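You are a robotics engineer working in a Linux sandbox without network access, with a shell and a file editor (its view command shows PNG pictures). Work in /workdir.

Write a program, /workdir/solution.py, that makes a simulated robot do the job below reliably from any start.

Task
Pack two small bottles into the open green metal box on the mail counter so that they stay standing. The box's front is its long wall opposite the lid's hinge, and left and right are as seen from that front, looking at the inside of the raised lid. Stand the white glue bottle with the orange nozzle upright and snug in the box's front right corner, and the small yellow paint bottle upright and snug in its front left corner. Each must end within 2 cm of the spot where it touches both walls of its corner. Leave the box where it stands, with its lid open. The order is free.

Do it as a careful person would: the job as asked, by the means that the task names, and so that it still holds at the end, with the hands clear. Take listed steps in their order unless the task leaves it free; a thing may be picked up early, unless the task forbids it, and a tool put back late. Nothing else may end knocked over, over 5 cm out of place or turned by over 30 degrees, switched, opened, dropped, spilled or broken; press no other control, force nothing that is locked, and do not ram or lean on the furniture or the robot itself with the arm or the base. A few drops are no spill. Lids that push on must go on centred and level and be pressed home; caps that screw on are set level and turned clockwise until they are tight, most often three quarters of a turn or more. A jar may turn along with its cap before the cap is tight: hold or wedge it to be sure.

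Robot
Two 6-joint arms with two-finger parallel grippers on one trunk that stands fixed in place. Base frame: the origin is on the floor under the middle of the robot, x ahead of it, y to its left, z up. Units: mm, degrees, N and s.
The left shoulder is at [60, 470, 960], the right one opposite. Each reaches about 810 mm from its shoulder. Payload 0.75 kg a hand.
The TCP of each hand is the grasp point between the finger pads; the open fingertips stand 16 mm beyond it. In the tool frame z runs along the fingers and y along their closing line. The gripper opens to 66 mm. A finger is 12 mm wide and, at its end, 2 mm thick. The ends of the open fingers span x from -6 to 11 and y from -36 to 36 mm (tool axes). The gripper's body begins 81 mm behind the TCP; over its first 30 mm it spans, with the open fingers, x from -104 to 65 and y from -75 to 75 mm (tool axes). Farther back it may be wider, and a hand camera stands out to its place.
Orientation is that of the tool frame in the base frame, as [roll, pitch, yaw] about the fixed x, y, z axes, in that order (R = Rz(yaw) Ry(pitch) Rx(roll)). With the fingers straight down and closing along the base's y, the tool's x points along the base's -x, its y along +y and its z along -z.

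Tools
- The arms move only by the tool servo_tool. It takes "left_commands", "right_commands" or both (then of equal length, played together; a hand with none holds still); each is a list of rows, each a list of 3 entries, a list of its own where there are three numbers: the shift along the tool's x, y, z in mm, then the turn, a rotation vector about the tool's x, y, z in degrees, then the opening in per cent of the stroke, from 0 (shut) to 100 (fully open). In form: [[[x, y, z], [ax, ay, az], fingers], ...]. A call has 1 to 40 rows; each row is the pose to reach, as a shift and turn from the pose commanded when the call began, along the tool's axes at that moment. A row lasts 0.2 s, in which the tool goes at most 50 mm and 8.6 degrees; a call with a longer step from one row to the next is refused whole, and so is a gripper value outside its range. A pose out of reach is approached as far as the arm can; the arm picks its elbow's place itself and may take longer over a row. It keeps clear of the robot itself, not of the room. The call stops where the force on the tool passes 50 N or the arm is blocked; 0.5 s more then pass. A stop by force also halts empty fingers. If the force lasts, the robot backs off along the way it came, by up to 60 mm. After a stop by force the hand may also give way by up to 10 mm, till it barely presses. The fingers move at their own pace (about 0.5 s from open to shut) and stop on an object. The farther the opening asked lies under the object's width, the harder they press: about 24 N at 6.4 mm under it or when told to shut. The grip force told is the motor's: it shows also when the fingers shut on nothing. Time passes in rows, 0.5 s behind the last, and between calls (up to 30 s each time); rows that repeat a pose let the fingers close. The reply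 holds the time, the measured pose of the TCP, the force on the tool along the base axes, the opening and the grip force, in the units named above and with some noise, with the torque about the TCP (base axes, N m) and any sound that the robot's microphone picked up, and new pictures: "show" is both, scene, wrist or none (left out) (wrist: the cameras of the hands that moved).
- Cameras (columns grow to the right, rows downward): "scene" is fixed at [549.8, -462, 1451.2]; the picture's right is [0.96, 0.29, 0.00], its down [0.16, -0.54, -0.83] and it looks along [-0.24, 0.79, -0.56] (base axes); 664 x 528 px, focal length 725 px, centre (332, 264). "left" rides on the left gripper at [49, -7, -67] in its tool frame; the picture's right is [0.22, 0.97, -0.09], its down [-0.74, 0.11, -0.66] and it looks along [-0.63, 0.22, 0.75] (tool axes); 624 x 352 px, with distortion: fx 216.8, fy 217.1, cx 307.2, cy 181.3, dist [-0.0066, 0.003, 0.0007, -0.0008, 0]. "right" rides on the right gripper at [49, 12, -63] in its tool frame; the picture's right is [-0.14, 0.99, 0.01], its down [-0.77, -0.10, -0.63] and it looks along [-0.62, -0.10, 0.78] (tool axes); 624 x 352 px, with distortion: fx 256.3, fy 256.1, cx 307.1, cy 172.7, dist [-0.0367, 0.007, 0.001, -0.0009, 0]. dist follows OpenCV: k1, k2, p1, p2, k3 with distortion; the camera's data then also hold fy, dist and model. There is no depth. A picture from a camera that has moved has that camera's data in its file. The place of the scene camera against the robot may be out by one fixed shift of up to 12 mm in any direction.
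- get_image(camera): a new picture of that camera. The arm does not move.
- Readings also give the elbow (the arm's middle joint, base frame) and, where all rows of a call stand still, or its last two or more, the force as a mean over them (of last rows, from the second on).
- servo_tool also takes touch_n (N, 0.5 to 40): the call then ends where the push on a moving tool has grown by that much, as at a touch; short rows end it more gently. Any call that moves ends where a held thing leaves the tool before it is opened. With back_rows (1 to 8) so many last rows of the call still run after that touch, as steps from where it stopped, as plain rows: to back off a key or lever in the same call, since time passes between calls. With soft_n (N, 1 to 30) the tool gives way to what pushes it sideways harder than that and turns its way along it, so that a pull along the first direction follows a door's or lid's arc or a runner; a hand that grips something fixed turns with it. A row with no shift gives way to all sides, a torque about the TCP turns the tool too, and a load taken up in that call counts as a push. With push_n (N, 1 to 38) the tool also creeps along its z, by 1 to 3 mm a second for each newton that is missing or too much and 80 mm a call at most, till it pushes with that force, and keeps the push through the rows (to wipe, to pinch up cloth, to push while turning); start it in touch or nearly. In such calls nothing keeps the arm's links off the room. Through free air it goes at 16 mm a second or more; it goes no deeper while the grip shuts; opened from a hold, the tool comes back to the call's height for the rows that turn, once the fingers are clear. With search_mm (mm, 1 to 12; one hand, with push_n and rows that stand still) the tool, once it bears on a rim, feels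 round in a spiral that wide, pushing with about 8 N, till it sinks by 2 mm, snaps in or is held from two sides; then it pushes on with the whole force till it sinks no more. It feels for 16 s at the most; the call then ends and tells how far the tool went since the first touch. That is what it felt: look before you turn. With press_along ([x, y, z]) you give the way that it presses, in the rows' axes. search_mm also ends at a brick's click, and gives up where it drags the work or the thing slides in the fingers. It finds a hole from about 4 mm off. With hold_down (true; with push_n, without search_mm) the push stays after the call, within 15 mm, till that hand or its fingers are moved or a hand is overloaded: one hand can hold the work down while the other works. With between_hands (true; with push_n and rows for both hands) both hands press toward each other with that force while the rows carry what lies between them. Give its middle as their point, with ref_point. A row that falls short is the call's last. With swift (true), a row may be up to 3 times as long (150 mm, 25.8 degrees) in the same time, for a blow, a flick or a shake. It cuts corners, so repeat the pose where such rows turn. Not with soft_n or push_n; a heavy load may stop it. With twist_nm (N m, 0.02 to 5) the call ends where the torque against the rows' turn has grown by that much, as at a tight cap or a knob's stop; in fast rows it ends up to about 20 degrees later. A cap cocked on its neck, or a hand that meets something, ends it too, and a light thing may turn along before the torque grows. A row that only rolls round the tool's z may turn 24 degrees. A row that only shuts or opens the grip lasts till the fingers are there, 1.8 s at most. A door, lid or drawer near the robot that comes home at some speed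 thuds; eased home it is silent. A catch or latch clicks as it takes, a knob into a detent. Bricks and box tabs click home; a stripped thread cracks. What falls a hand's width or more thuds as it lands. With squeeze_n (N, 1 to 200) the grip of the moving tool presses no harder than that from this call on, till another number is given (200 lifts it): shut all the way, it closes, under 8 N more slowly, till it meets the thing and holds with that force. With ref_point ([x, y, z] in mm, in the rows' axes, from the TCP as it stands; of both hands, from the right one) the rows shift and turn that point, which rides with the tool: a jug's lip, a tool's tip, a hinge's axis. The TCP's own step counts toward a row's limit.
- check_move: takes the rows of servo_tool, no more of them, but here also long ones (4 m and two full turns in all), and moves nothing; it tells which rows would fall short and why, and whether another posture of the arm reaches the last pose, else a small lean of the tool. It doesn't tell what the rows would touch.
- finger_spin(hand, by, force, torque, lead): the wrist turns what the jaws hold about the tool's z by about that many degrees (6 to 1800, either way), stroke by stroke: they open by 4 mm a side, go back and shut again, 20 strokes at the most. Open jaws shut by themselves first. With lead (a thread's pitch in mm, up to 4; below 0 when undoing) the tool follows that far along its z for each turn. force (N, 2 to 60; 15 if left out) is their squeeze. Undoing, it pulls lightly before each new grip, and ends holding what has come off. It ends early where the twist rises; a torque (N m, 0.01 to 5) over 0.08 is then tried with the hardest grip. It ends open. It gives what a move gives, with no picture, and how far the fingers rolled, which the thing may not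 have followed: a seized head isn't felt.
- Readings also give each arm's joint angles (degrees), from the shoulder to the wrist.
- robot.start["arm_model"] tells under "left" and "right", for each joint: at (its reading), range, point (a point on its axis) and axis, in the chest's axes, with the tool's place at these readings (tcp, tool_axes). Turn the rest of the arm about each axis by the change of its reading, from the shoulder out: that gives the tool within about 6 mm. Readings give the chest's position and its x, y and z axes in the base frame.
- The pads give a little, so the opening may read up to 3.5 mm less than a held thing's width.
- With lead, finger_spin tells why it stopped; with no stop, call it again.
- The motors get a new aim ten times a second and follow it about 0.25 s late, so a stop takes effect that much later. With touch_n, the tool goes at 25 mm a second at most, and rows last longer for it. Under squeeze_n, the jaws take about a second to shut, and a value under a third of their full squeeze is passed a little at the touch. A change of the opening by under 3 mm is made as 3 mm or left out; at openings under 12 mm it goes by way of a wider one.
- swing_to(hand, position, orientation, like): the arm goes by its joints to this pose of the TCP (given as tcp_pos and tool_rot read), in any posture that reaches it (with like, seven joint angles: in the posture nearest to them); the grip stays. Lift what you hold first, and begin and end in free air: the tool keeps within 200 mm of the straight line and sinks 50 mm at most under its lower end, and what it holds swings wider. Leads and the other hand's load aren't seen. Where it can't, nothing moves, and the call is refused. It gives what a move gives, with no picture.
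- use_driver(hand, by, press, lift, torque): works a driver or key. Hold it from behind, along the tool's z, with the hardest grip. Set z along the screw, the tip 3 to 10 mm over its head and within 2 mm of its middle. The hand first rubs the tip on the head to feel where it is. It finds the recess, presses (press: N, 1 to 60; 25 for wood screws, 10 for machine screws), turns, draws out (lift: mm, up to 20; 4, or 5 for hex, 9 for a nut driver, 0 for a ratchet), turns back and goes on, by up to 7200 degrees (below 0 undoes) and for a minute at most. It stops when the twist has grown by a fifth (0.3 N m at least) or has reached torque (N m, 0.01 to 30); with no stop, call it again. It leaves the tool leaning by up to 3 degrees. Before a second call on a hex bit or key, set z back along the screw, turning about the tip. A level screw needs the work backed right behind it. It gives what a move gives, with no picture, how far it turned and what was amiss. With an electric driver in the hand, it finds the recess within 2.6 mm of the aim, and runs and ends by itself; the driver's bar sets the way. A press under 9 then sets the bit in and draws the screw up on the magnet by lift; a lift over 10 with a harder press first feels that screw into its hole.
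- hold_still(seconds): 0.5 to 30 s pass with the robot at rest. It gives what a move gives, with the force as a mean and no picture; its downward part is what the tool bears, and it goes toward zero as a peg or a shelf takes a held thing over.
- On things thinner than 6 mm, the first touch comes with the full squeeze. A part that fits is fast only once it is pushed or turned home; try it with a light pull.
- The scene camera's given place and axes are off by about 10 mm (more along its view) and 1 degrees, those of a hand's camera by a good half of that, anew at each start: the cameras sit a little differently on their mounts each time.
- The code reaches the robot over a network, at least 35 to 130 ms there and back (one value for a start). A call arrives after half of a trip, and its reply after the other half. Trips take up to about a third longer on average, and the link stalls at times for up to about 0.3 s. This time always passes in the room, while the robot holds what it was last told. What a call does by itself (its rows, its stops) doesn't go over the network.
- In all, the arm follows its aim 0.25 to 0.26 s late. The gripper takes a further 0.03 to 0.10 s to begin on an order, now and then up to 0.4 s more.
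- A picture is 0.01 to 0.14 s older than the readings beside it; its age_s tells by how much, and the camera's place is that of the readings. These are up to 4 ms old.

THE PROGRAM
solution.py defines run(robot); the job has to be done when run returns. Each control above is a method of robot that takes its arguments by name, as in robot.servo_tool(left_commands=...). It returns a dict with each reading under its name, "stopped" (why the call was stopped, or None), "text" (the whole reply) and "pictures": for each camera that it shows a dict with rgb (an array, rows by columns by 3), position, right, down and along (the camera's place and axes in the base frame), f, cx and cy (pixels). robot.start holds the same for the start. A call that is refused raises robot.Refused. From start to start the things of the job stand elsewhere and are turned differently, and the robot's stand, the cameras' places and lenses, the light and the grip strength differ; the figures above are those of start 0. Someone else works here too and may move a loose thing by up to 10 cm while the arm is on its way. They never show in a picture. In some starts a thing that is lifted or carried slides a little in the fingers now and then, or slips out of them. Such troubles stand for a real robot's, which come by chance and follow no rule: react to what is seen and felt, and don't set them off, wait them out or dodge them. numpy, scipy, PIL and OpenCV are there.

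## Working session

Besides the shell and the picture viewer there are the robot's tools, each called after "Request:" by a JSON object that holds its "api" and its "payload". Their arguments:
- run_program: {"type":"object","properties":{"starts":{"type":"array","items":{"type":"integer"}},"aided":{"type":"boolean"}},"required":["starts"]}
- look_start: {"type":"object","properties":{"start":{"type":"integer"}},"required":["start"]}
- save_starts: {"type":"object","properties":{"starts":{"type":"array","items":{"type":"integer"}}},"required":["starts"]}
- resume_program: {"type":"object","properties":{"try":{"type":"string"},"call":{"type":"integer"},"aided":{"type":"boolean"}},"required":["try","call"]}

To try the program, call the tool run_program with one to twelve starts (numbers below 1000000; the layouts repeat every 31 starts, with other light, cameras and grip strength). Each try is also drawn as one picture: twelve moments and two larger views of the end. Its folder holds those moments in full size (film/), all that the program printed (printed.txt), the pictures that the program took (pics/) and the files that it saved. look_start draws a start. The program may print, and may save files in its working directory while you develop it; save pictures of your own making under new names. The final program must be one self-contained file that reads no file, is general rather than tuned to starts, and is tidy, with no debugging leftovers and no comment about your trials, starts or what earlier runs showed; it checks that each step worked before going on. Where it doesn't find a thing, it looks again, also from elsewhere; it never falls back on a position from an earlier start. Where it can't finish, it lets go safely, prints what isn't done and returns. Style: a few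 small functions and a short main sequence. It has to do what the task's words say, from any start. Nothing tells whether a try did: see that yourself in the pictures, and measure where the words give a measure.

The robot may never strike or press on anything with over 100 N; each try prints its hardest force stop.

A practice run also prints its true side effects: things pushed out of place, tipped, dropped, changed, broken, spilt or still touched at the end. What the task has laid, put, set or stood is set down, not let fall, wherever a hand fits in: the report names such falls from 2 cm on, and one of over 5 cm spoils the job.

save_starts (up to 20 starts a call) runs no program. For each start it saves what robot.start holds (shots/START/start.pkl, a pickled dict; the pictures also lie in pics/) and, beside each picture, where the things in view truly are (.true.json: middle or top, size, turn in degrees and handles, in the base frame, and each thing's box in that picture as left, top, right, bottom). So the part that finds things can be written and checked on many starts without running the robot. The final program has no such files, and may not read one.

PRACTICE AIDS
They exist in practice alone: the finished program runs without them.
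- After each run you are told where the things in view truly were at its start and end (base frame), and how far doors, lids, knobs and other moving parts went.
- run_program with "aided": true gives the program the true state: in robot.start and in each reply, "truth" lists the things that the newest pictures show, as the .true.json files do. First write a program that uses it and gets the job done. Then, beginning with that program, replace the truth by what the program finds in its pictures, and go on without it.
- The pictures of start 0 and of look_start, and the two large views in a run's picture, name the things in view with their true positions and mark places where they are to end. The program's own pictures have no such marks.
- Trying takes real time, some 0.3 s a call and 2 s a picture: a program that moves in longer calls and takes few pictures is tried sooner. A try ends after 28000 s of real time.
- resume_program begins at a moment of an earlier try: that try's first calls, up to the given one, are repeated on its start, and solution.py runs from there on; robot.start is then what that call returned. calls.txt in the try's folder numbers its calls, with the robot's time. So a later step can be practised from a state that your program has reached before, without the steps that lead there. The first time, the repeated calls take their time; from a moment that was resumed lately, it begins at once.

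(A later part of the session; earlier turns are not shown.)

View /workdir/dev/v.png

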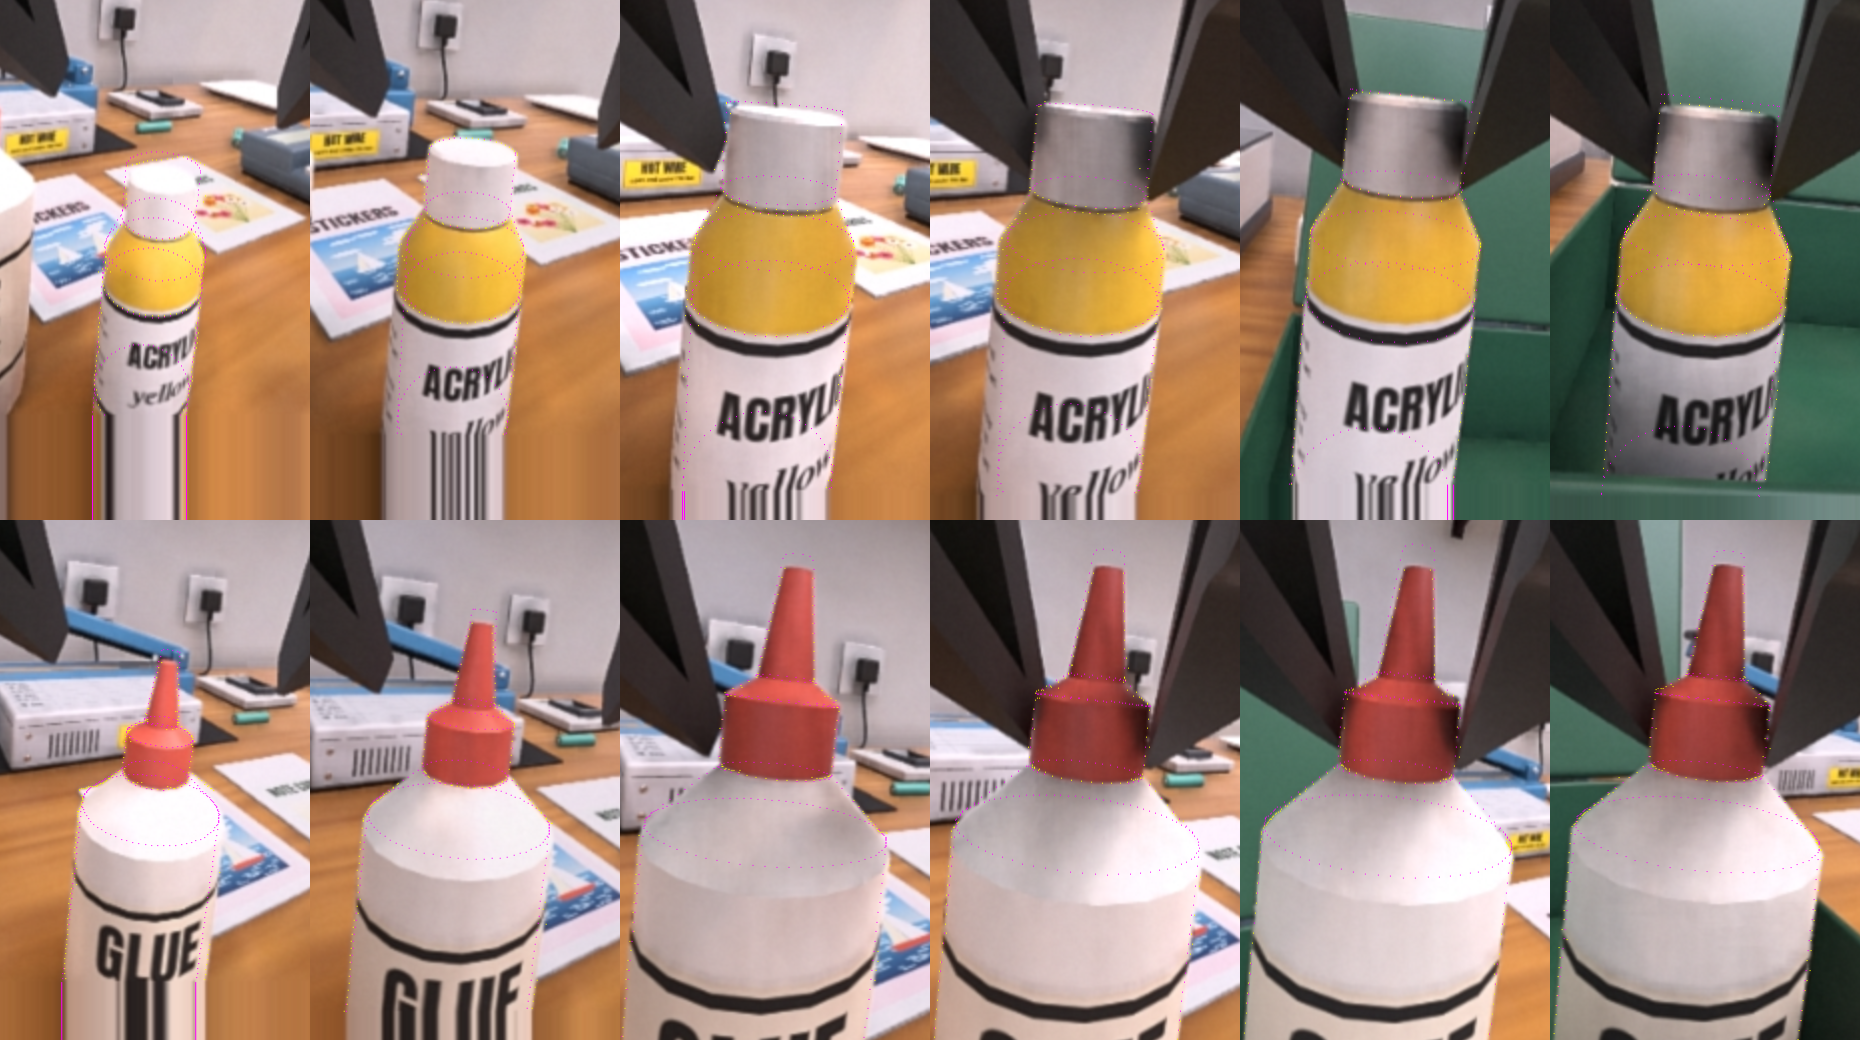

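```bash
cd /workdir && ls -la . parts dev runs | head -120 && cat parts/a_geom.py
```

```text
.:
total 56
drwxr-xr-x  8 agent agent  4096 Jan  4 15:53 .
drwxr-xr-x 22 root  root   4096 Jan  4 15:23 ..
drwxr-xr-x  2 agent agent  4096 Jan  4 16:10 dev
drwxr-xr-x  2 agent agent  4096 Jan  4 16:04 parts
drwxr-xr-x  2 agent agent  4096 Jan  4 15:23 pics
drwxr-xr-x 13 agent agent  4096 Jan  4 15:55 runs
drwxr-xr-x 42 agent agent  4096 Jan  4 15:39 shots
-rw-r--r--  1 agent agent 20341 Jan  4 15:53 solution.py
drwxr-xr-x  3 agent agent  4096 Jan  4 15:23 start0

dev:
total 109440
drwxr-xr-x 2 agent agent     4096 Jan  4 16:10 .
drwxr-xr-x 8 agent agent     4096 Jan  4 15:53 ..
-rw-r--r-- 1 agent agent     5286 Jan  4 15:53 aided_main.py
-rw-r--r-- 1 agent agent 96985570 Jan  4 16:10 close.pkl
-rw-r--r-- 1 agent agent     3230 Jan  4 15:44 exp1.py
-rw-r--r-- 1 agent agent     2040 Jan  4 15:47 exp2.py
-rw-r--r-- 1 agent agent     1583 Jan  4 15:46 geo.py
-rw-r--r-- 1 agent agent     1433 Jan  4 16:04 lib.py
-rw-r--r-- 1 agent agent  3796469 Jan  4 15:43 m0.png
-rw-r--r-- 1 agent agent  3764574 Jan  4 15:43 m1.png
-rw-r--r-- 1 agent agent  3849441 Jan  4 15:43 m2.png
-rw-r--r-- 1 agent agent  1230263 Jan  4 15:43 m3.png
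-rw-r--r-- 1 agent agent      550 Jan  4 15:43 mont.py
-rw-r--r-- 1 agent agent      691 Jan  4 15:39 summ.py
-rw-r--r-- 1 agent agent      562 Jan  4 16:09 t_scene.py
-rw-r--r-- 1 agent agent  2376289 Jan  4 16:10 v.png
-rw-r--r-- 1 agent agent     1469 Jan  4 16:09 z.py

parts:
total 44
drwxr-xr-x 2 agent agent  4096 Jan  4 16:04 .
drwxr-xr-x 8 agent agent  4096 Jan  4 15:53 ..
-rw-r--r-- 1 agent agent  3950 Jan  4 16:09 a_geom.py
-rw-r--r-- 1 agent agent 13243 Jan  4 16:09 b_vision.py
-rw-r--r-- 1 agent agent  4776 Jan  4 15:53 c_arm.py
-rw-r--r-- 1 agent agent  6504 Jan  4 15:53 d_plan.py

runs:
total 52
drwxr-xr-x 13 agent agent 4096 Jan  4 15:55 .
drwxr-xr-x  8 agent agent 4096 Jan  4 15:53 ..
drwxr-xr-x  4 agent agent 4096 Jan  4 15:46 003_start0
drwxr-xr-x  4 agent agent 4096 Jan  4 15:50 004_start25
drwxr-xr-x  4 agent agent 4096 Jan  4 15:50 004_start7
drwxr-xr-x  4 agent agent 4096 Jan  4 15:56 005_start1
drwxr-xr-x  4 agent agent 4096 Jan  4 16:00 005_start10
drwxr-xr-x  4 agent agent 4096 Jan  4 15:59 005_start13
drwxr-xr-x  4 agent agent 4096 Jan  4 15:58 005_start17
drwxr-xr-x  4 agent agent 4096 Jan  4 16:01 005_start21
drwxr-xr-x  4 agent agent 4096 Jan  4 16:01 005_start25
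drwxr-xr-x  4 agent agent 4096 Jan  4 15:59 005_start34
drwxr-xr-x  4 agent agent 4096 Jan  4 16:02 005_start4
"""Stand the paint and the glue bottle in the front corners of the open cash box.

Lengths are in mm, angles in degrees, and poses are 4 x 4 matrices in the base frame.
The box's frame lies under its middle, with x toward the hinge and y to the left.
A bottle's frame lies in the middle of its base, with z along its axis.
"""
from dataclasses import dataclass, replace
from itertools import product

import cv2
import numpy as np
from numpy.linalg import inv, norm
from scipy.ndimage import map_coordinates
from scipy.optimize import least_squares
from scipy.spatial.transform import Rotation

X, Y, Z = np.eye(3)

# The box: half of its depth and width, its height, wall, floor, and the lid's lean.
HALF_DEPTH, HALF_WIDTH, RIM, WALL, FLOOR, LID_LEAN = 85.0, 120.0, 70.0, 2.5, 2.5, 15.0
WALL_GAP = 5.0


@dataclass
class Bottle:
    name: str
    side: int       # +1 goes to the left corner, -1 to the right one
    profile: list   # (height, radius, colour from there up)
    colour: str     # the colour that tells it apart
    mark: float     # the height at which that colour shows best
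    grips: list     # heights at which it can be pinched, the best first
    pose: np.ndarray = None

    def radius(self, height=30.0):
        return np.interp(height, *zip(*[row[:2] for row in self.profile]))

    @property
    def height(self):
        return self.profile[-1][0]


def the_bottles():
    paint = Bottle("paint bottle", +1, colour="yellow", mark=66.0, grips=[89.0, 56.0], profile=[
        (0, 17.5, "yellow"), (12, 17.5, "white"), (56, 17.5, "yellow"), (69, 17.5, "yellow"),
        (80, 12.5, "white"), (98, 12.5, None)])
    glue = Bottle("glue bottle", -1, colour="orange", mark=105.0, grips=[102.0, 66.0], profile=[
        (0, 26.0, "white"), (81, 26.0, "white"), (93, 12.5, "orange"), (108.5, 12.5, "orange"),
        (113.5, 6.3, "orange"), (140, 3.3, None)])
    return [paint, glue]


# ---------------------------------------------------------------- geometry

def shift(offset):
    offset = np.asarray(offset, float)
    pose = np.tile(np.eye(4), offset.shape[:-1] + (1, 1))
    pose[..., :3, 3] = offset
    return pose


def turn(axis, angle=1.0):
    vectors = np.multiply.outer(angle, axis)
    pose = shift(0 * vectors)
    rotations = Rotation.from_rotvec(vectors.reshape(-1, 3), degrees=True)
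    pose[..., :3, :3] = rotations.as_matrix().reshape(vectors.shape + (3,))
    return pose


def place(pose):
    return pose[..., :3, 3]


def rotation_vector(pose):
    return Rotation.from_matrix(pose[..., :3, :3]).as_rotvec(degrees=True)


def apply(pose, points):
    return points @ np.swapaxes(pose[..., :3, :3], -1, -2) + place(pose)[..., None, :]


def unit(vectors):
    return vectors / (norm(vectors, axis=-1, keepdims=True) + 1e-9)


def grid(*axes):
    return np.array(list(product(*axes)), float)


def lean(pose):
    return np.degrees(np.arccos(np.clip(pose[..., 2, 2], -1, 1)))


LID = shift([HALF_DEPTH + 1, 0, RIM + 1]) @ turn(Y, LID_LEAN)


def distance_to_box(box, points):
    """How far points lie from the box's walls and lid."""
    x, y, z = np.moveaxis(apply(inv(box), points), -1, 0)
    across = abs(np.maximum(abs(x) - HALF_DEPTH, abs(y) - HALF_WIDTH) + WALL / 2)
    walls = np.hypot(across, np.maximum(z - RIM + WALL / 2, 0)) - WALL / 2
    beyond = abs(apply(inv(box @ LID), points) - [5, 0, HALF_DEPTH]) - [5, HALF_WIDTH, HALF_DEPTH]
    return np.minimum(walls, norm(np.maximum(beyond, 0), axis=-1))


def distance_to_bottle(bottle, points):
    x, y, z = np.moveaxis(apply(inv(bottle.pose), points), -1, 0)
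    along = np.clip(z, 0, bottle.height)
    return np.hypot(np.maximum(np.hypot(x, y) - bottle.radius(along), 0), z - along)


def corner_spot(box, bottle, gap):
    """The bottle's pose when it stands in its corner, that far from both walls."""
    inset = WALL + bottle.radius() + gap
    return box @ shift([inset - HALF_DEPTH, bottle.side * (HALF_WIDTH - inset), FLOOR])
```

```bash
cd /workdir && cat parts/b_vision.py
```

```text
# ---------------------------------------------------------------- vision

def ramp(values, zero, one):
    return np.clip((values - zero) / (one - zero), 0, 1)


def colour_maps(rgb):
    """How well each pixel fits each colour (0 to 1), once the picture's cast is taken out."""
    red, green, blue = np.moveaxis(np.log(rgb + 8), -1, 0)
    redness, yellowness, light = red - green, green - blue, rgb.mean(axis=-1)
    for reach in (0.3, 0.2, 0.12):
        grey = (np.hypot(redness, yellowness) < reach) & (light > 50) & (rgb.max(axis=-1) < 250)
        if grey.sum() > 500:
            redness, yellowness = redness - np.median(redness[grey]), yellowness - np.median(yellowness[grey])
    chroma, hue = np.hypot(redness, yellowness), np.degrees(np.arctan2(yellowness, redness))
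    return {
        "green": ramp(0.3 * np.minimum(yellowness, 0.35) - redness, 0.05, 0.16)
        * ramp(yellowness, -0.06, 0.04) * ramp(yellowness, 0.8, 0.6),
        "orange": ramp(redness, 0.4, 0.6) * ramp(hue, 48, 36),
        "yellow": ramp(yellowness, 0.4, 0.65) * ramp(hue, 66, 76) * ramp(hue, 110, 100),
        "wood": ramp(chroma, 0.2, 0.35) * ramp(hue, 25, 35) * ramp(hue, 82, 74),
        "white": ramp(chroma, 0.45, 0.25) * ramp(light, 45, 80),
        "dark": ramp(light, 100, 60) * ramp(chroma, 0.45, 0.25),
    }


class View:
    """A picture with its camera's lens and pose."""

    def __init__(self, picture):
        self.lens = picture
        self.rgb = cv2.GaussianBlur(np.float32(picture["rgb"]), (0, 0), 0.7)
        self.colours = colour_maps(self.rgb)
        self.pose = shift(picture["position"])
        axes = np.transpose([picture["right"], picture["down"], picture["along"]])
        self.pose[:3, :3] = Rotation.from_matrix(axes).as_matrix()

    def pixels(self, points):
        """Where points of the camera's frame show in the picture."""
        lens = self.lens
        k1, k2, p1, p2, _ = lens.get("dist", np.zeros(5))
        x, y = np.moveaxis(points[..., :2] / np.maximum(points[..., 2:], 1), -1, 0)
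        square = np.minimum(x * x + y * y, 3)
        scale = 1 + k1 * square + k2 * square**2
        u = x * scale + 2 * p1 * x * y + p2 * (square + 2 * x * x)
        v = y * scale + 2 * p2 * x * y + p1 * (square + 2 * y * y)
        return np.stack([lens["f"] * u + lens["cx"], lens.get("fy", lens["f"]) * v + lens["cy"]], axis=-1)

    def shows(self, colour, points, unseen=0.0):
        return sample(self.colours[colour], self.pixels(apply(inv(self.pose), points)), unseen)


def sample(image, pixels, outside=0.0):
    return map_coordinates(image, [pixels[..., 1], pixels[..., 0]], order=1, cval=outside)


# A model is a list of convex parts: (corners, colour).
BOX_MODEL = [
    (grid([-HALF_DEPTH, HALF_DEPTH], [-HALF_WIDTH, HALF_WIDTH], [0, RIM]), "green"),
    (apply(LID, grid([0, 10], [-HALF_WIDTH, HALF_WIDTH], [0, 2 * HALF_DEPTH])), "green")]
FINGER = np.array([(-16.1, 36.7, -30), (-1, 32.9, 15.3), (8.6, 32.9, 16), (15.7, 37.5, -15),
                   (8.6, 34.9, 16), (-1, 34.9, 15.3), (15.7, 45.7, -15)])
OPEN_FINGERS_MODEL = [(FINGER * [1, side, 1], "dark") for side in (-1, 1)]


def bottle_model(bottle):
    ring = turn(Z, np.arange(0, 360, 15.0))[:, :3, 0]
    return [(np.r_[low[1] * ring + low[0] * Z, high[1] * ring + high[0] * Z], low[2])
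            for low, high in zip(bottle.profile, bottle.profile[1:])]


def outline(view, corners):
    """Points round the outline of a convex part (camera frame), and their outward normals in the picture."""
    flat = corners[:, :2] / np.maximum(corners[:, 2:], 1)
    hull = corners[cv2.convexHull(np.float32(flat), returnPoints=False)[:, 0]]
    hull = np.r_[hull, hull[:1]]
    run = np.r_[0, np.cumsum(norm(np.diff(hull, axis=0), axis=1))]
    at = np.linspace(0, run[-1], int(np.clip(run[-1] / 2, 40, 200)), endpoint=False)
    points, ahead = (np.transpose([np.interp(at + step, run, axis) for axis in hull.T]) for step in (0, 0.01))
    along = unit(view.pixels(ahead) - view.pixels(points))
    return points, np.c_[along[:, 1], -along[:, 0]]


def match_edges(view, model, pose, reach, hidden):
    """Pair the model's outline points with the nearby pixels at which their colour ends."""
    to_camera, found = inv(view.pose) @ pose, []
    steps = np.arange(-reach - 3, reach + 4)
    for corners, colour in model:
        points, normals = outline(view, apply(to_camera, corners))
        lines = view.pixels(points)[:, None] + steps[:, None] * normals[:, None]
        inside = ((lines > 0) & (lines < np.array(view.rgb.shape[1::-1]) - 1)).all(axis=-1)
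        fits = sample(view.colours[colour], lines)
        rgb = np.stack([sample(view.rgb[..., k], lines) for k in range(3)], axis=-1)
        slope = norm(rgb[:, 2:] - rgb[:, :-2], axis=-1)
        ends = (fits[:, :-6] + fits[:, 1:-5] - fits[:, 5:-1] - fits[:, 6:]) / 2 * inside[:, :-6] * inside[:, 6:]
        score = ramp(ends, 0.3, 0.6) * np.sqrt(slope[:, 2:-2]) * (1 - 0.3 * abs(steps[3:-3]) / reach)
        row, best = np.arange(len(points)), score.argmax(axis=1)
        before, peak, after = (slope[row, best + k] for k in (1, 2, 3))
        fine = np.clip((after - before) / np.maximum(4 * peak - 2 * before - 2 * after, 1e-3), -1, 1)
        keep = (score[row, best] > 1.5) & ~hidden(view, apply(view.pose, points), pose)
        found.append(np.c_[apply(inv(to_camera), points), lines[row, best + 3] + fine[:, None] * normals, normals][keep])
    return np.split(np.concatenate(found), [3, 5], axis=1)


def never_hidden(view, points, pose):
    return np.zeros(len(points), bool)


def nudge(values):
    """A small motion: three shifts and a rotation vector."""
    return shift(values[:3]) @ turn(values[3:6])


def fit(views, model, poses_for, spread, reaches, hidden=never_hidden):
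    """Lay a model on the edges in the views.

    poses_for(values) gives the model's pose for each view, and spread how far each value may
    be from zero. Returns the best values and how many edge points agree with them.
    """
    def misses(scaled):
        return np.concatenate([
            ((view.pixels(apply(inv(view.pose) @ pose, points)) - pixels) * normals).sum(axis=1)
            for view, pose, (points, pixels, normals) in zip(views, poses_for(scaled * spread), matches)])

    scaled = np.zeros(len(spread))
    for reach in reaches:
        matches = [match_edges(view, model, pose, reach, hidden)
                   for view, pose in zip(views, poses_for(scaled * spread))]
        for width in reach * np.array([0.6, 0.35, 0.2]):
            miss = misses(scaled)
            slopes = np.transpose([misses(scaled + 1e-3 * step) - miss for step in np.eye(len(spread))]) / 1e-3
            weighted = slopes.T * 0.2 / (1 + (miss / width)**2)**2
            scaled -= np.linalg.solve(weighted @ slopes + np.eye(len(spread)), weighted @ miss + scaled)
    return scaled * spread, int((abs(misses(scaled)) < 1.2).sum())


def refine(views, model, guess, spread, reaches, hidden=never_hidden):
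    """Fit one pose of the model, starting from a guess; also tells how many edge points agree."""
    middle = shift(apply(guess, np.concatenate([corners for corners, _ in model])).mean(axis=0))

    def pose_for(values):
        return middle @ nudge(values) @ inv(middle) @ guess

    values, count = fit(views, model, lambda values: [pose_for(values)] * len(views), spread, reaches, hidden)
    return pose_for(values), count


def fit_best(view, model, guesses, spread, reaches, enough):
    """The fitted pose with which most edge points agree; None if these are not enough."""
    results = [refine([view], model, guess, spread, reaches) for guess in guesses]
    return max([(None, enough), *results], key=lambda result: result[1])[0]


def distinct_best(poses, scores, apart, count):
    """The best-scoring poses, no two of them alike."""
    marks, chosen = apply(poses, 100 * np.eye(3)), []
    while len(chosen) < count and scores.max(initial=0) > 0:
        chosen.append(scores.argmax())
        scores = scores * (norm(marks - marks[chosen[-1]], axis=-1).max(axis=-1) > apart)
    return poses[chosen]


def find_box(view, height):
    """The box's pose by this view alone, searched over all that the arms can reach; or None."""
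    face = grid(np.linspace(-1, 1, 5), np.linspace(-1, 1, 7), [0]) * [HALF_DEPTH - 4, HALF_WIDTH - 4, 0]
    surface = np.r_[face + 4 * Z, face + (RIM - 4) * Z, apply(LID, face[:, ::-1] + [5, 0, HALF_DEPTH])]
    places = grid(np.arange(330, 820, 12), np.arange(-450, 600, 12), [height])
    places = places[view.shows("green", places[:, None] + surface[::4]).mean(axis=1) > 0.2]
    poses = (shift(places)[:, None] @ turn(Z, np.arange(-30, 31, 5.0))).reshape(-1, 4, 4)
    points = apply(poses, surface)
    cover = (view.shows("green", points, unseen=0.5) - 0.45) / norm(points - place(view.pose), axis=-1)**2
    guesses = distinct_best(poses, cover.sum(axis=1), apart=22, count=16)
    return fit_best(view, BOX_MODEL, guesses, [20, 20, 20, 3, 3, 6], (16, 12, 8, 5, 3, 3), enough=60)


def find_fingers(view, tool):
    """The tool's pose as its open fingers show it in the hand's own view; or None."""
    guesses = tool @ shift(grid([-10, -5, 0, 5, 10], [-7, 0, 7], [-4, 4]))
    return fit_best(view, OPEN_FINGERS_MODEL, guesses, [8, 8, 8, 0.4, 0.4, 0.4], (14, 8, 5, 3, 3), enough=55)


def behind_box(view, box, points):
    """Which points the box's walls or lid hide from the camera."""
    hidden = np.zeros(points.shape[:-1], bool)
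    sheets = [(LID, HALF_WIDTH, 2 * HALF_DEPTH)]
    for angle, out, half in ((0, HALF_DEPTH, HALF_WIDTH), (90, HALF_WIDTH, HALF_DEPTH)):
        sheets += [(turn(Z, angle) @ shift(side * out * X), half, RIM) for side in (-1, 1)]
    for sheet, half, height in sheets:
        eye, there = place(inv(box @ sheet) @ view.pose), apply(inv(box @ sheet), points)
        crossing = there + (eye - there) * there[..., :1] / (there[..., :1] - eye[0] + 1e-9)
        hidden |= ((there[..., 0] * eye[0] < 0) & (abs(crossing[..., 1]) < half)
                   & (crossing[..., 2] > 0) & (crossing[..., 2] < height))
    return hidden


def likeness(view, box, bottle, poses):
    """How much the view looks as if the bottle had each pose: up to 1, and 0 where it can't tell."""
    heights = np.arange(5, bottle.height - 2, 7.0)
    colours = np.array([[colour for z, _, colour in bottle.profile if z <= height][-1] for height in heights])
    middles, axis = apply(poses, np.outer(heights, Z)), poses[:, None, :3, 2]
    side = unit(np.cross(axis, place(view.pose) - middles))
    front, radius = np.cross(side, axis), bottle.radius(heights)[:, None]
    on = np.array([middles + radius * (u * side + v * front) for u, v in ((-0.7, 0.7), (0, 1), (0.7, 0.7))])
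    off = np.array([middles + u * (1.1 * radius + 3) * side for u in (-1, 1)])
    score = 0
    for colour, weight in ((bottle.colour, 1.2), ("white", 0.6)):
        inner, outer = on[:, :, colours == colour], off[:, :, colours == colour]
        fits = view.shows(colour, inner)
        seen = ~behind_box(view, box, inner) * np.maximum(1 - view.shows("dark", inner, unseen=1), fits)
        score += weight * (seen * (fits * (1 - 0.6 * view.shows(colour, outer).mean(axis=0)) - 0.4)).mean(axis=(0, 2))
    return score


def find_bottle(views, box, bottle, poses, spread):
    """The bottle's pose, fitted from the likeliest of the given ones, and its likeness."""
    def score(candidates):
        return sum(likeness(view, box, bottle, candidates) for view in views) + 0.04 * (lean(candidates) < 10)

    def hidden(view, points, pose):
        sight = points + unit(place(view.pose) - points) * np.array([4, 10, 20, 35])[:, None, None]
        x, y, z = np.moveaxis(apply(inv(pose), sight), -1, 0)
        in_itself = (np.hypot(x, y) < bottle.radius(z) - 1) & (z > 0) & (z < bottle.height)
        return in_itself.any(axis=0) | behind_box(view, box, points - 3 * Z)

    best, top = None, 0.12
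    for guess in distinct_best(poses, score(poses), apart=12, count=5):
        scale = max(view.lens["f"] / norm(place(guess) - place(view.pose)) for view in views)
        reaches = [max(2, round(scale * length)) for length in (6, 4, 3, 2, 1.5)]
        pose, count = refine(views, bottle_model(bottle), guess, spread, reaches, hidden)
        if count >= 15 and score(pose[None])[0] > top:
            best, top = pose, score(pose[None])[0]
    return best, top


def poses_on_counter(views, box, bottle):
    """Poses, standing, leaning or lying in and round the box, that put the bottle's colour where it shows."""
    marks = apply(box, grid(np.arange(-130, 200, 5), np.arange(-560, 260, 5), [1]))
    poses = []
    for angle in (0, 25, 40, 55, 70, 90):
        rise = bottle.mark * np.cos(np.radians(angle)) + bottle.radius() * np.sin(np.radians(angle))
        points = marks + rise * Z
        points = points[sum(view.shows(bottle.colour, points) for view in views) > 0.4]
        turns = turn(Z, np.arange(0, 360, 12.0 if angle else 360)) @ turn(Y, angle) @ shift(-bottle.mark * Z)
        poses.append((shift(points)[:, None] @ turns).reshape(-1, 4, 4))
    return np.concatenate(poses)


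def poses_near(pose):
    steps = np.arange(-20, 21, 4)
    return shift(grid(steps, steps, steps[1:-1])) @ pose
```

```bash
cd /workdir && cat parts/c_arm.py parts/d_plan.py
```

```text
# ---------------------------------------------------------------- arms

SHOULDER = {"left": np.array([60.0, 470, 960]), "right": np.array([60.0, -470, 960])}
UPPER_ARM, FOREARM, HAND_LENGTH, LONGEST_SPAN = 305.9, 300.0, 199.7, 599.0
STROKE = 66.0
PLAY = np.array([0.08, 1.0, 0.45, 0.0, 0.1, 0.0])  # how far friction lets each joint trail


def wrist_from_shoulder(hand, tool):
    return place(tool) - HAND_LENGTH * tool[..., :3, 2] - SHOULDER[hand]


def joints_for(hand, tool):
    wrist = wrist_from_shoulder(hand, tool)
    span = np.clip(norm(wrist, axis=-1), 100, LONGEST_SPAN)
    pan = np.degrees(np.arctan2(wrist[..., 1], wrist[..., 0]))
    rise = np.degrees(np.arcsin(unit(wrist)[..., 2])
                      + np.arccos((UPPER_ARM**2 + span**2 - FOREARM**2) / (2 * UPPER_ARM * span)))
    bend = np.degrees(np.arccos((span**2 - UPPER_ARM**2 - FOREARM**2) / (2 * UPPER_ARM * FOREARM)))
    rest = turn(Y, rise - bend) @ turn(Z, -pan) @ tool @ turn(Y, -90)
    twist, pitch, roll = np.degrees([np.arctan2(rest[..., 1, 0], -rest[..., 2, 0]),
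                                     np.arccos(np.clip(rest[..., 0, 0], -1, 1)),
                                     np.arctan2(rest[..., 0, 1], rest[..., 0, 2])])
    return np.stack([pan, -rise, bend, twist, pitch, roll], axis=-1)


def tool_for(hand, joints):
    pose = shift(SHOULDER[hand])
    links = zip((Z, Y, Y, X, Y, X), (0, UPPER_ARM, FOREARM, 0, HAND_LENGTH, 0), joints.T)
    for axis, length, angle in links:
        pose = pose @ turn(axis, angle) @ shift(length * X)
    return pose @ turn(Y, 90)


def pointing(heading, tilt):
    """The tool's turn with the fingers tilted from straight down toward that heading."""
    return turn(Z, heading) @ turn(Y, 180 - np.asarray(tilt))


def heading_to(hand, point):
    x, y, _ = point - SHOULDER[hand]
    return np.degrees(np.arctan2(y, x))


def line(hand, start, end, pace):
    """Tool poses along a straight line, easing in and out, at most pace apart."""
    first, last = joints_for(hand, start), joints_for(hand, end)
    count = int(1.6 * max(norm(place(end) - place(start)) / pace, norm(last - first) / 6)) + 2
    share = (1 - np.cos(np.linspace(0, np.pi, count + 1)[1:, None])) / 2
    path = tool_for(hand, first + share * (last - first))
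    path[:, :3, 3] = place(start) + share * (place(end) - place(start))
    return path


class Mishap(Exception):
    """A step did not work out."""


class Arm:
    def __init__(self, robot, hand):
        self.robot, self.hand, self.reply = robot, hand, robot.start
        self.opening = STROKE
        self.lag = np.zeros(6)      # commanded less measured joint angles
        self.skew = np.eye(4)       # where the tool truly is, against its reading
        self.mount = None           # where the camera truly sits on the tool

    def read(self, name):
        return self.reply[f"{self.hand}_{name}"]

    def reading(self):
        roll, pitch, yaw = self.read("tool_rot")
        return shift(self.read("tcp_pos")) @ turn(Z, yaw) @ turn(Y, pitch) @ turn(X, roll)

    def pose(self):
        return self.reading() @ self.skew

    def joints(self):
        return joints_for(self.hand, self.reading())

    def command(self, aims):
        """Play rows of joint angles, and keep track of how far the joints trail them."""
        steps = inv(tool_for(self.hand, self.joints() + self.lag)) @ tool_for(self.hand, aims)
        rows = [[place(step).tolist(), rotation_vector(step).tolist(), 100 * self.opening / STROKE]
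                for step in steps]
        self.reply = self.robot.servo_tool(**{f"{self.hand}_commands": rows})
        self.lag = np.clip(aims[-1] - self.joints(), -PLAY, PLAY)
        if self.reply["stopped"]:
            self.lag = np.zeros(6)
            raise Mishap(self.reply["stopped"])

    def follow(self, path):
        """Go through tool poses, leading each joint by its play."""
        for first in range(0, len(path), 40):
            aims, before, lead = [], self.joints(), self.lag
            for wanted in joints_for(self.hand, path[first:first + 40] @ inv(self.skew)):
                lead = np.clip(lead + 15 * (wanted - before), -PLAY, PLAY)
                aims.append(wanted + lead)
                before = wanted
            self.command(np.array(aims))

    def move(self, goal, pace=12.0, within=1.5):
        for _ in range(4):
            self.follow(line(self.hand, self.pose(), goal, pace))
            if norm(place(self.pose()) - place(goal)) < within:
                break

    def set_fingers(self, opening):
        """Take the strain off the joints, then open or shut."""
        self.command(np.tile(self.joints(), (1, 1)))
        self.opening = min(opening, STROKE)
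        self.command(np.tile(self.joints() + self.lag, (4, 1)))


# ---------------------------------------------------------------- planning

PAD = np.array([5.0, 0.0, 8.0])     # the middle of the finger pads in the tool's frame
TILTS = np.arange(30.0, 71.0, 5.0)
SPINS = np.arange(-180.0, 180.0, 7.5)
STAND_OFF = 80.0


def hand_spheres(opening):
    """Spheres (x, y, z, radius) that cover the hand, in the tool's frame."""
    finger = [(1, 4, 14, 2), (8, 4, 14, 2), (13, 6, 0, 4), (0, 6, 0, 4), (19, 9, -18, 7),
              (0, 9, -18, 7), (24, 12, -40, 10), (-2, 12, -40, 10), (12, 18, -62, 18)]
    spheres = [(x, side * (opening / 2 + y), z, r) for x, y, z, r in finger for side in (-1, 1)]
    spheres += [(x, y, -98, 18) for x in (-15, 15) for y in (-58, -30, 0, 30, 58)]
    spheres += [(54, y, z, 15) for y in (-15, 15) for z in (-72, -96)]
    spheres += [(-78, 0, -108, 32), (0, 0, -140, 45), (0, 0, -195, 45)]
    return np.array(spheres, float)


def bottle_spheres(bottle, in_tool):
    """Spheres that cover a held bottle, in the tool's frame."""
    radius = bottle.radius()
    spheres = [(0, 0, z, bottle.radius(z)) for z in np.linspace(radius, bottle.height - 12, 6)]
    spheres += [(*(radius - 6) * np.array([np.cos(a), np.sin(a)]), 6, 7) for a in np.arange(10) * np.pi / 5]
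    spheres = np.array(spheres)
    return np.c_[apply(in_tool, spheres[:, :3]), spheres[:, 3]]


def clearance(box, bottles, tools, spheres):
    """The least room between the spheres and the counter, box and bottles, for each tool pose."""
    points = apply(tools, spheres[:, :3])
    room = np.minimum(points[..., 2] - place(box)[2], distance_to_box(box, points))
    for bottle in bottles:
        if bottle.pose is not None:
            room = np.minimum(room, distance_to_bottle(bottle, points))
    return (room - spheres[:, 3]).min(axis=-1)


def strain(hand, tools):
    """How awkward tool poses are for an arm; infinite where they are out of its reach."""
    span = norm(wrist_from_shoulder(hand, tools), axis=-1)
    twist, pitch, roll = np.moveaxis(abs(joints_for(hand, tools)[..., 3:]), -1, 0)
    cost = (np.maximum(span - 550, 0) / 25)**2 + (twist / 40)**2 + (roll / 120)**2 \
        + (np.maximum(22 - pitch, 0) / 10)**2
    reached = (span < LONGEST_SPAN - 3) & (twist < 100) & (pitch > 7) & (pitch < 118) & (roll < 160)
    return np.where(reached, cost, np.inf)


def grasps(pose, height, tilt):
    """Tool poses all round a bottle that pinch it at that height, tilted so against its axis."""
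    return pose @ shift(height * Z) @ pointing(SPINS, tilt) @ shift(-PAD)


def opening_for(bottle, height):
    return min(2 * bottle.radius(height) + 24, STROKE)


def grasp_costs(box, bottle, others, hand, pose, height, tilt):
    tools = grasps(pose, height, tilt)
    cost = np.full(tools.shape[:-2], np.inf)
    near = norm(wrist_from_shoulder(hand, tools), axis=-1) < LONGEST_SPAN
    cost[near] = strain(hand, tools[near])
    reached = np.isfinite(cost)
    way_in = tools[reached][:, None] @ shift(np.outer([0, -10, -22, -40, -60, -STAND_OFF], Z))
    room = clearance(box, others, way_in, hand_spheres(opening_for(bottle, height))).min(axis=-1)
    cost[reached] += np.where(room > 0, (np.maximum(12 - room, 0) / 5)**2, np.inf)
    return cost


def resting_poses(box, bottle, others, is_bare):
    """Free places in the box and beside it where a bottle can wait for a new grip."""
    inside = box @ shift(grid([-35, 0], [-70, -35, 0, 40], [FLOOR]))
    beside = box @ shift(grid([-35, 0, 35], -HALF_WIDTH - np.arange(55, 300, 35), [0]))
    poses = np.array([*inside, *filter(is_bare, beside)])
    for other in others:
        poses = poses[distance_to_bottle(other, place(poses) + 20 * Z) > bottle.radius() + 25]
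    return poses


def plan_transfer(box, bottle, others, is_bare):
    """The first leg of the easiest way to the corner: hand, grip height, tilt, and where to put it."""
    poses = np.array([bottle.pose, corner_spot(box, bottle, WALL_GAP),
                      *resting_poses(box, bottle, others, is_bare)])
    holds = list(product(SHOULDER, bottle.grips, TILTS))
    cost = np.array([grasp_costs(box, bottle, others, hand, poses[:, None], height, tilt).min(axis=-1)
                     + ((tilt - 38) / 20)**2 + 2 * bottle.grips.index(height)
                     for hand, height, tilt in holds])
    way = norm(place(poses)[:, None] - place(poses), axis=-1)
    legs = cost[:, :, None] + cost[:, None, :] + way / 200 + 6
    onward = legs.min(axis=0)[:, 1]
    onward[:2] = np.inf, 0
    total = legs[:, 0] + onward
    if not np.isfinite(total.min()):
        raise Mishap(f"no grip on the {bottle.name} is in reach")
    hold, goal = np.unravel_index(total.argmin(), total.shape)
    return *holds[hold], poses[goal], goal == 1


def best_grasp(box, bottle, others, hand, pose, height, tilt):
    cost = grasp_costs(box, bottle, others, hand, pose, height, tilt)
    if not np.isfinite(cost.min()):
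        raise Mishap(f"there is no room for the hand at the {bottle.name}")
    return grasps(pose, height, tilt)[cost.argmin()]


def route(box, bottles, hand, start, end, spheres, margin, pace):
    """The lowest way up, across and down from start to end that keeps the margin."""
    def raised(pose, height):
        return tool_for(hand, joints_for(hand, shift(max(height - place(pose)[2], 0) * Z) @ pose))

    lowest = max(place(start)[2], place(end)[2])
    for height in lowest + np.arange(0, 300, 10):
        stops = [start, raised(start, height), raised(end, height), end]
        if clearance(box, bottles, line(hand, stops[1], stops[2], 6), spheres).min() > margin:
            return np.concatenate([line(hand, a, b, pace) for a, b in zip(stops, stops[1:])
                                   if not np.allclose(a, b, atol=0.01)] + [end[None]])
    raise Mishap("there is no clear way for the hand")


def viewpoint(box, bottles, hand, target, side):
    """A clear tool pose whose camera looks at the target, from that many degrees to one side."""
    swing, tilt, distance = grid(side * np.array([1, 0.6, 0.3]), np.arange(0, 50, 5), [260, 300, 340, 400]).T
    heading = heading_to(hand, target) + swing
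    tools = shift(target) @ pointing(heading, tilt + 20) @ shift(np.outer(-distance, Z)) @ turn(Y, 20)
    cost = strain(hand, tools) + (tilt / 25)**2 + abs(swing - side) / 5 + distance / 50
    cost[clearance(box, bottles, tools, hand_spheres(STROKE)) < 50] = np.inf
    if not np.isfinite(cost.min()):
        raise Mishap("there is no place to look from")
    return tools[cost.argmin()]
```

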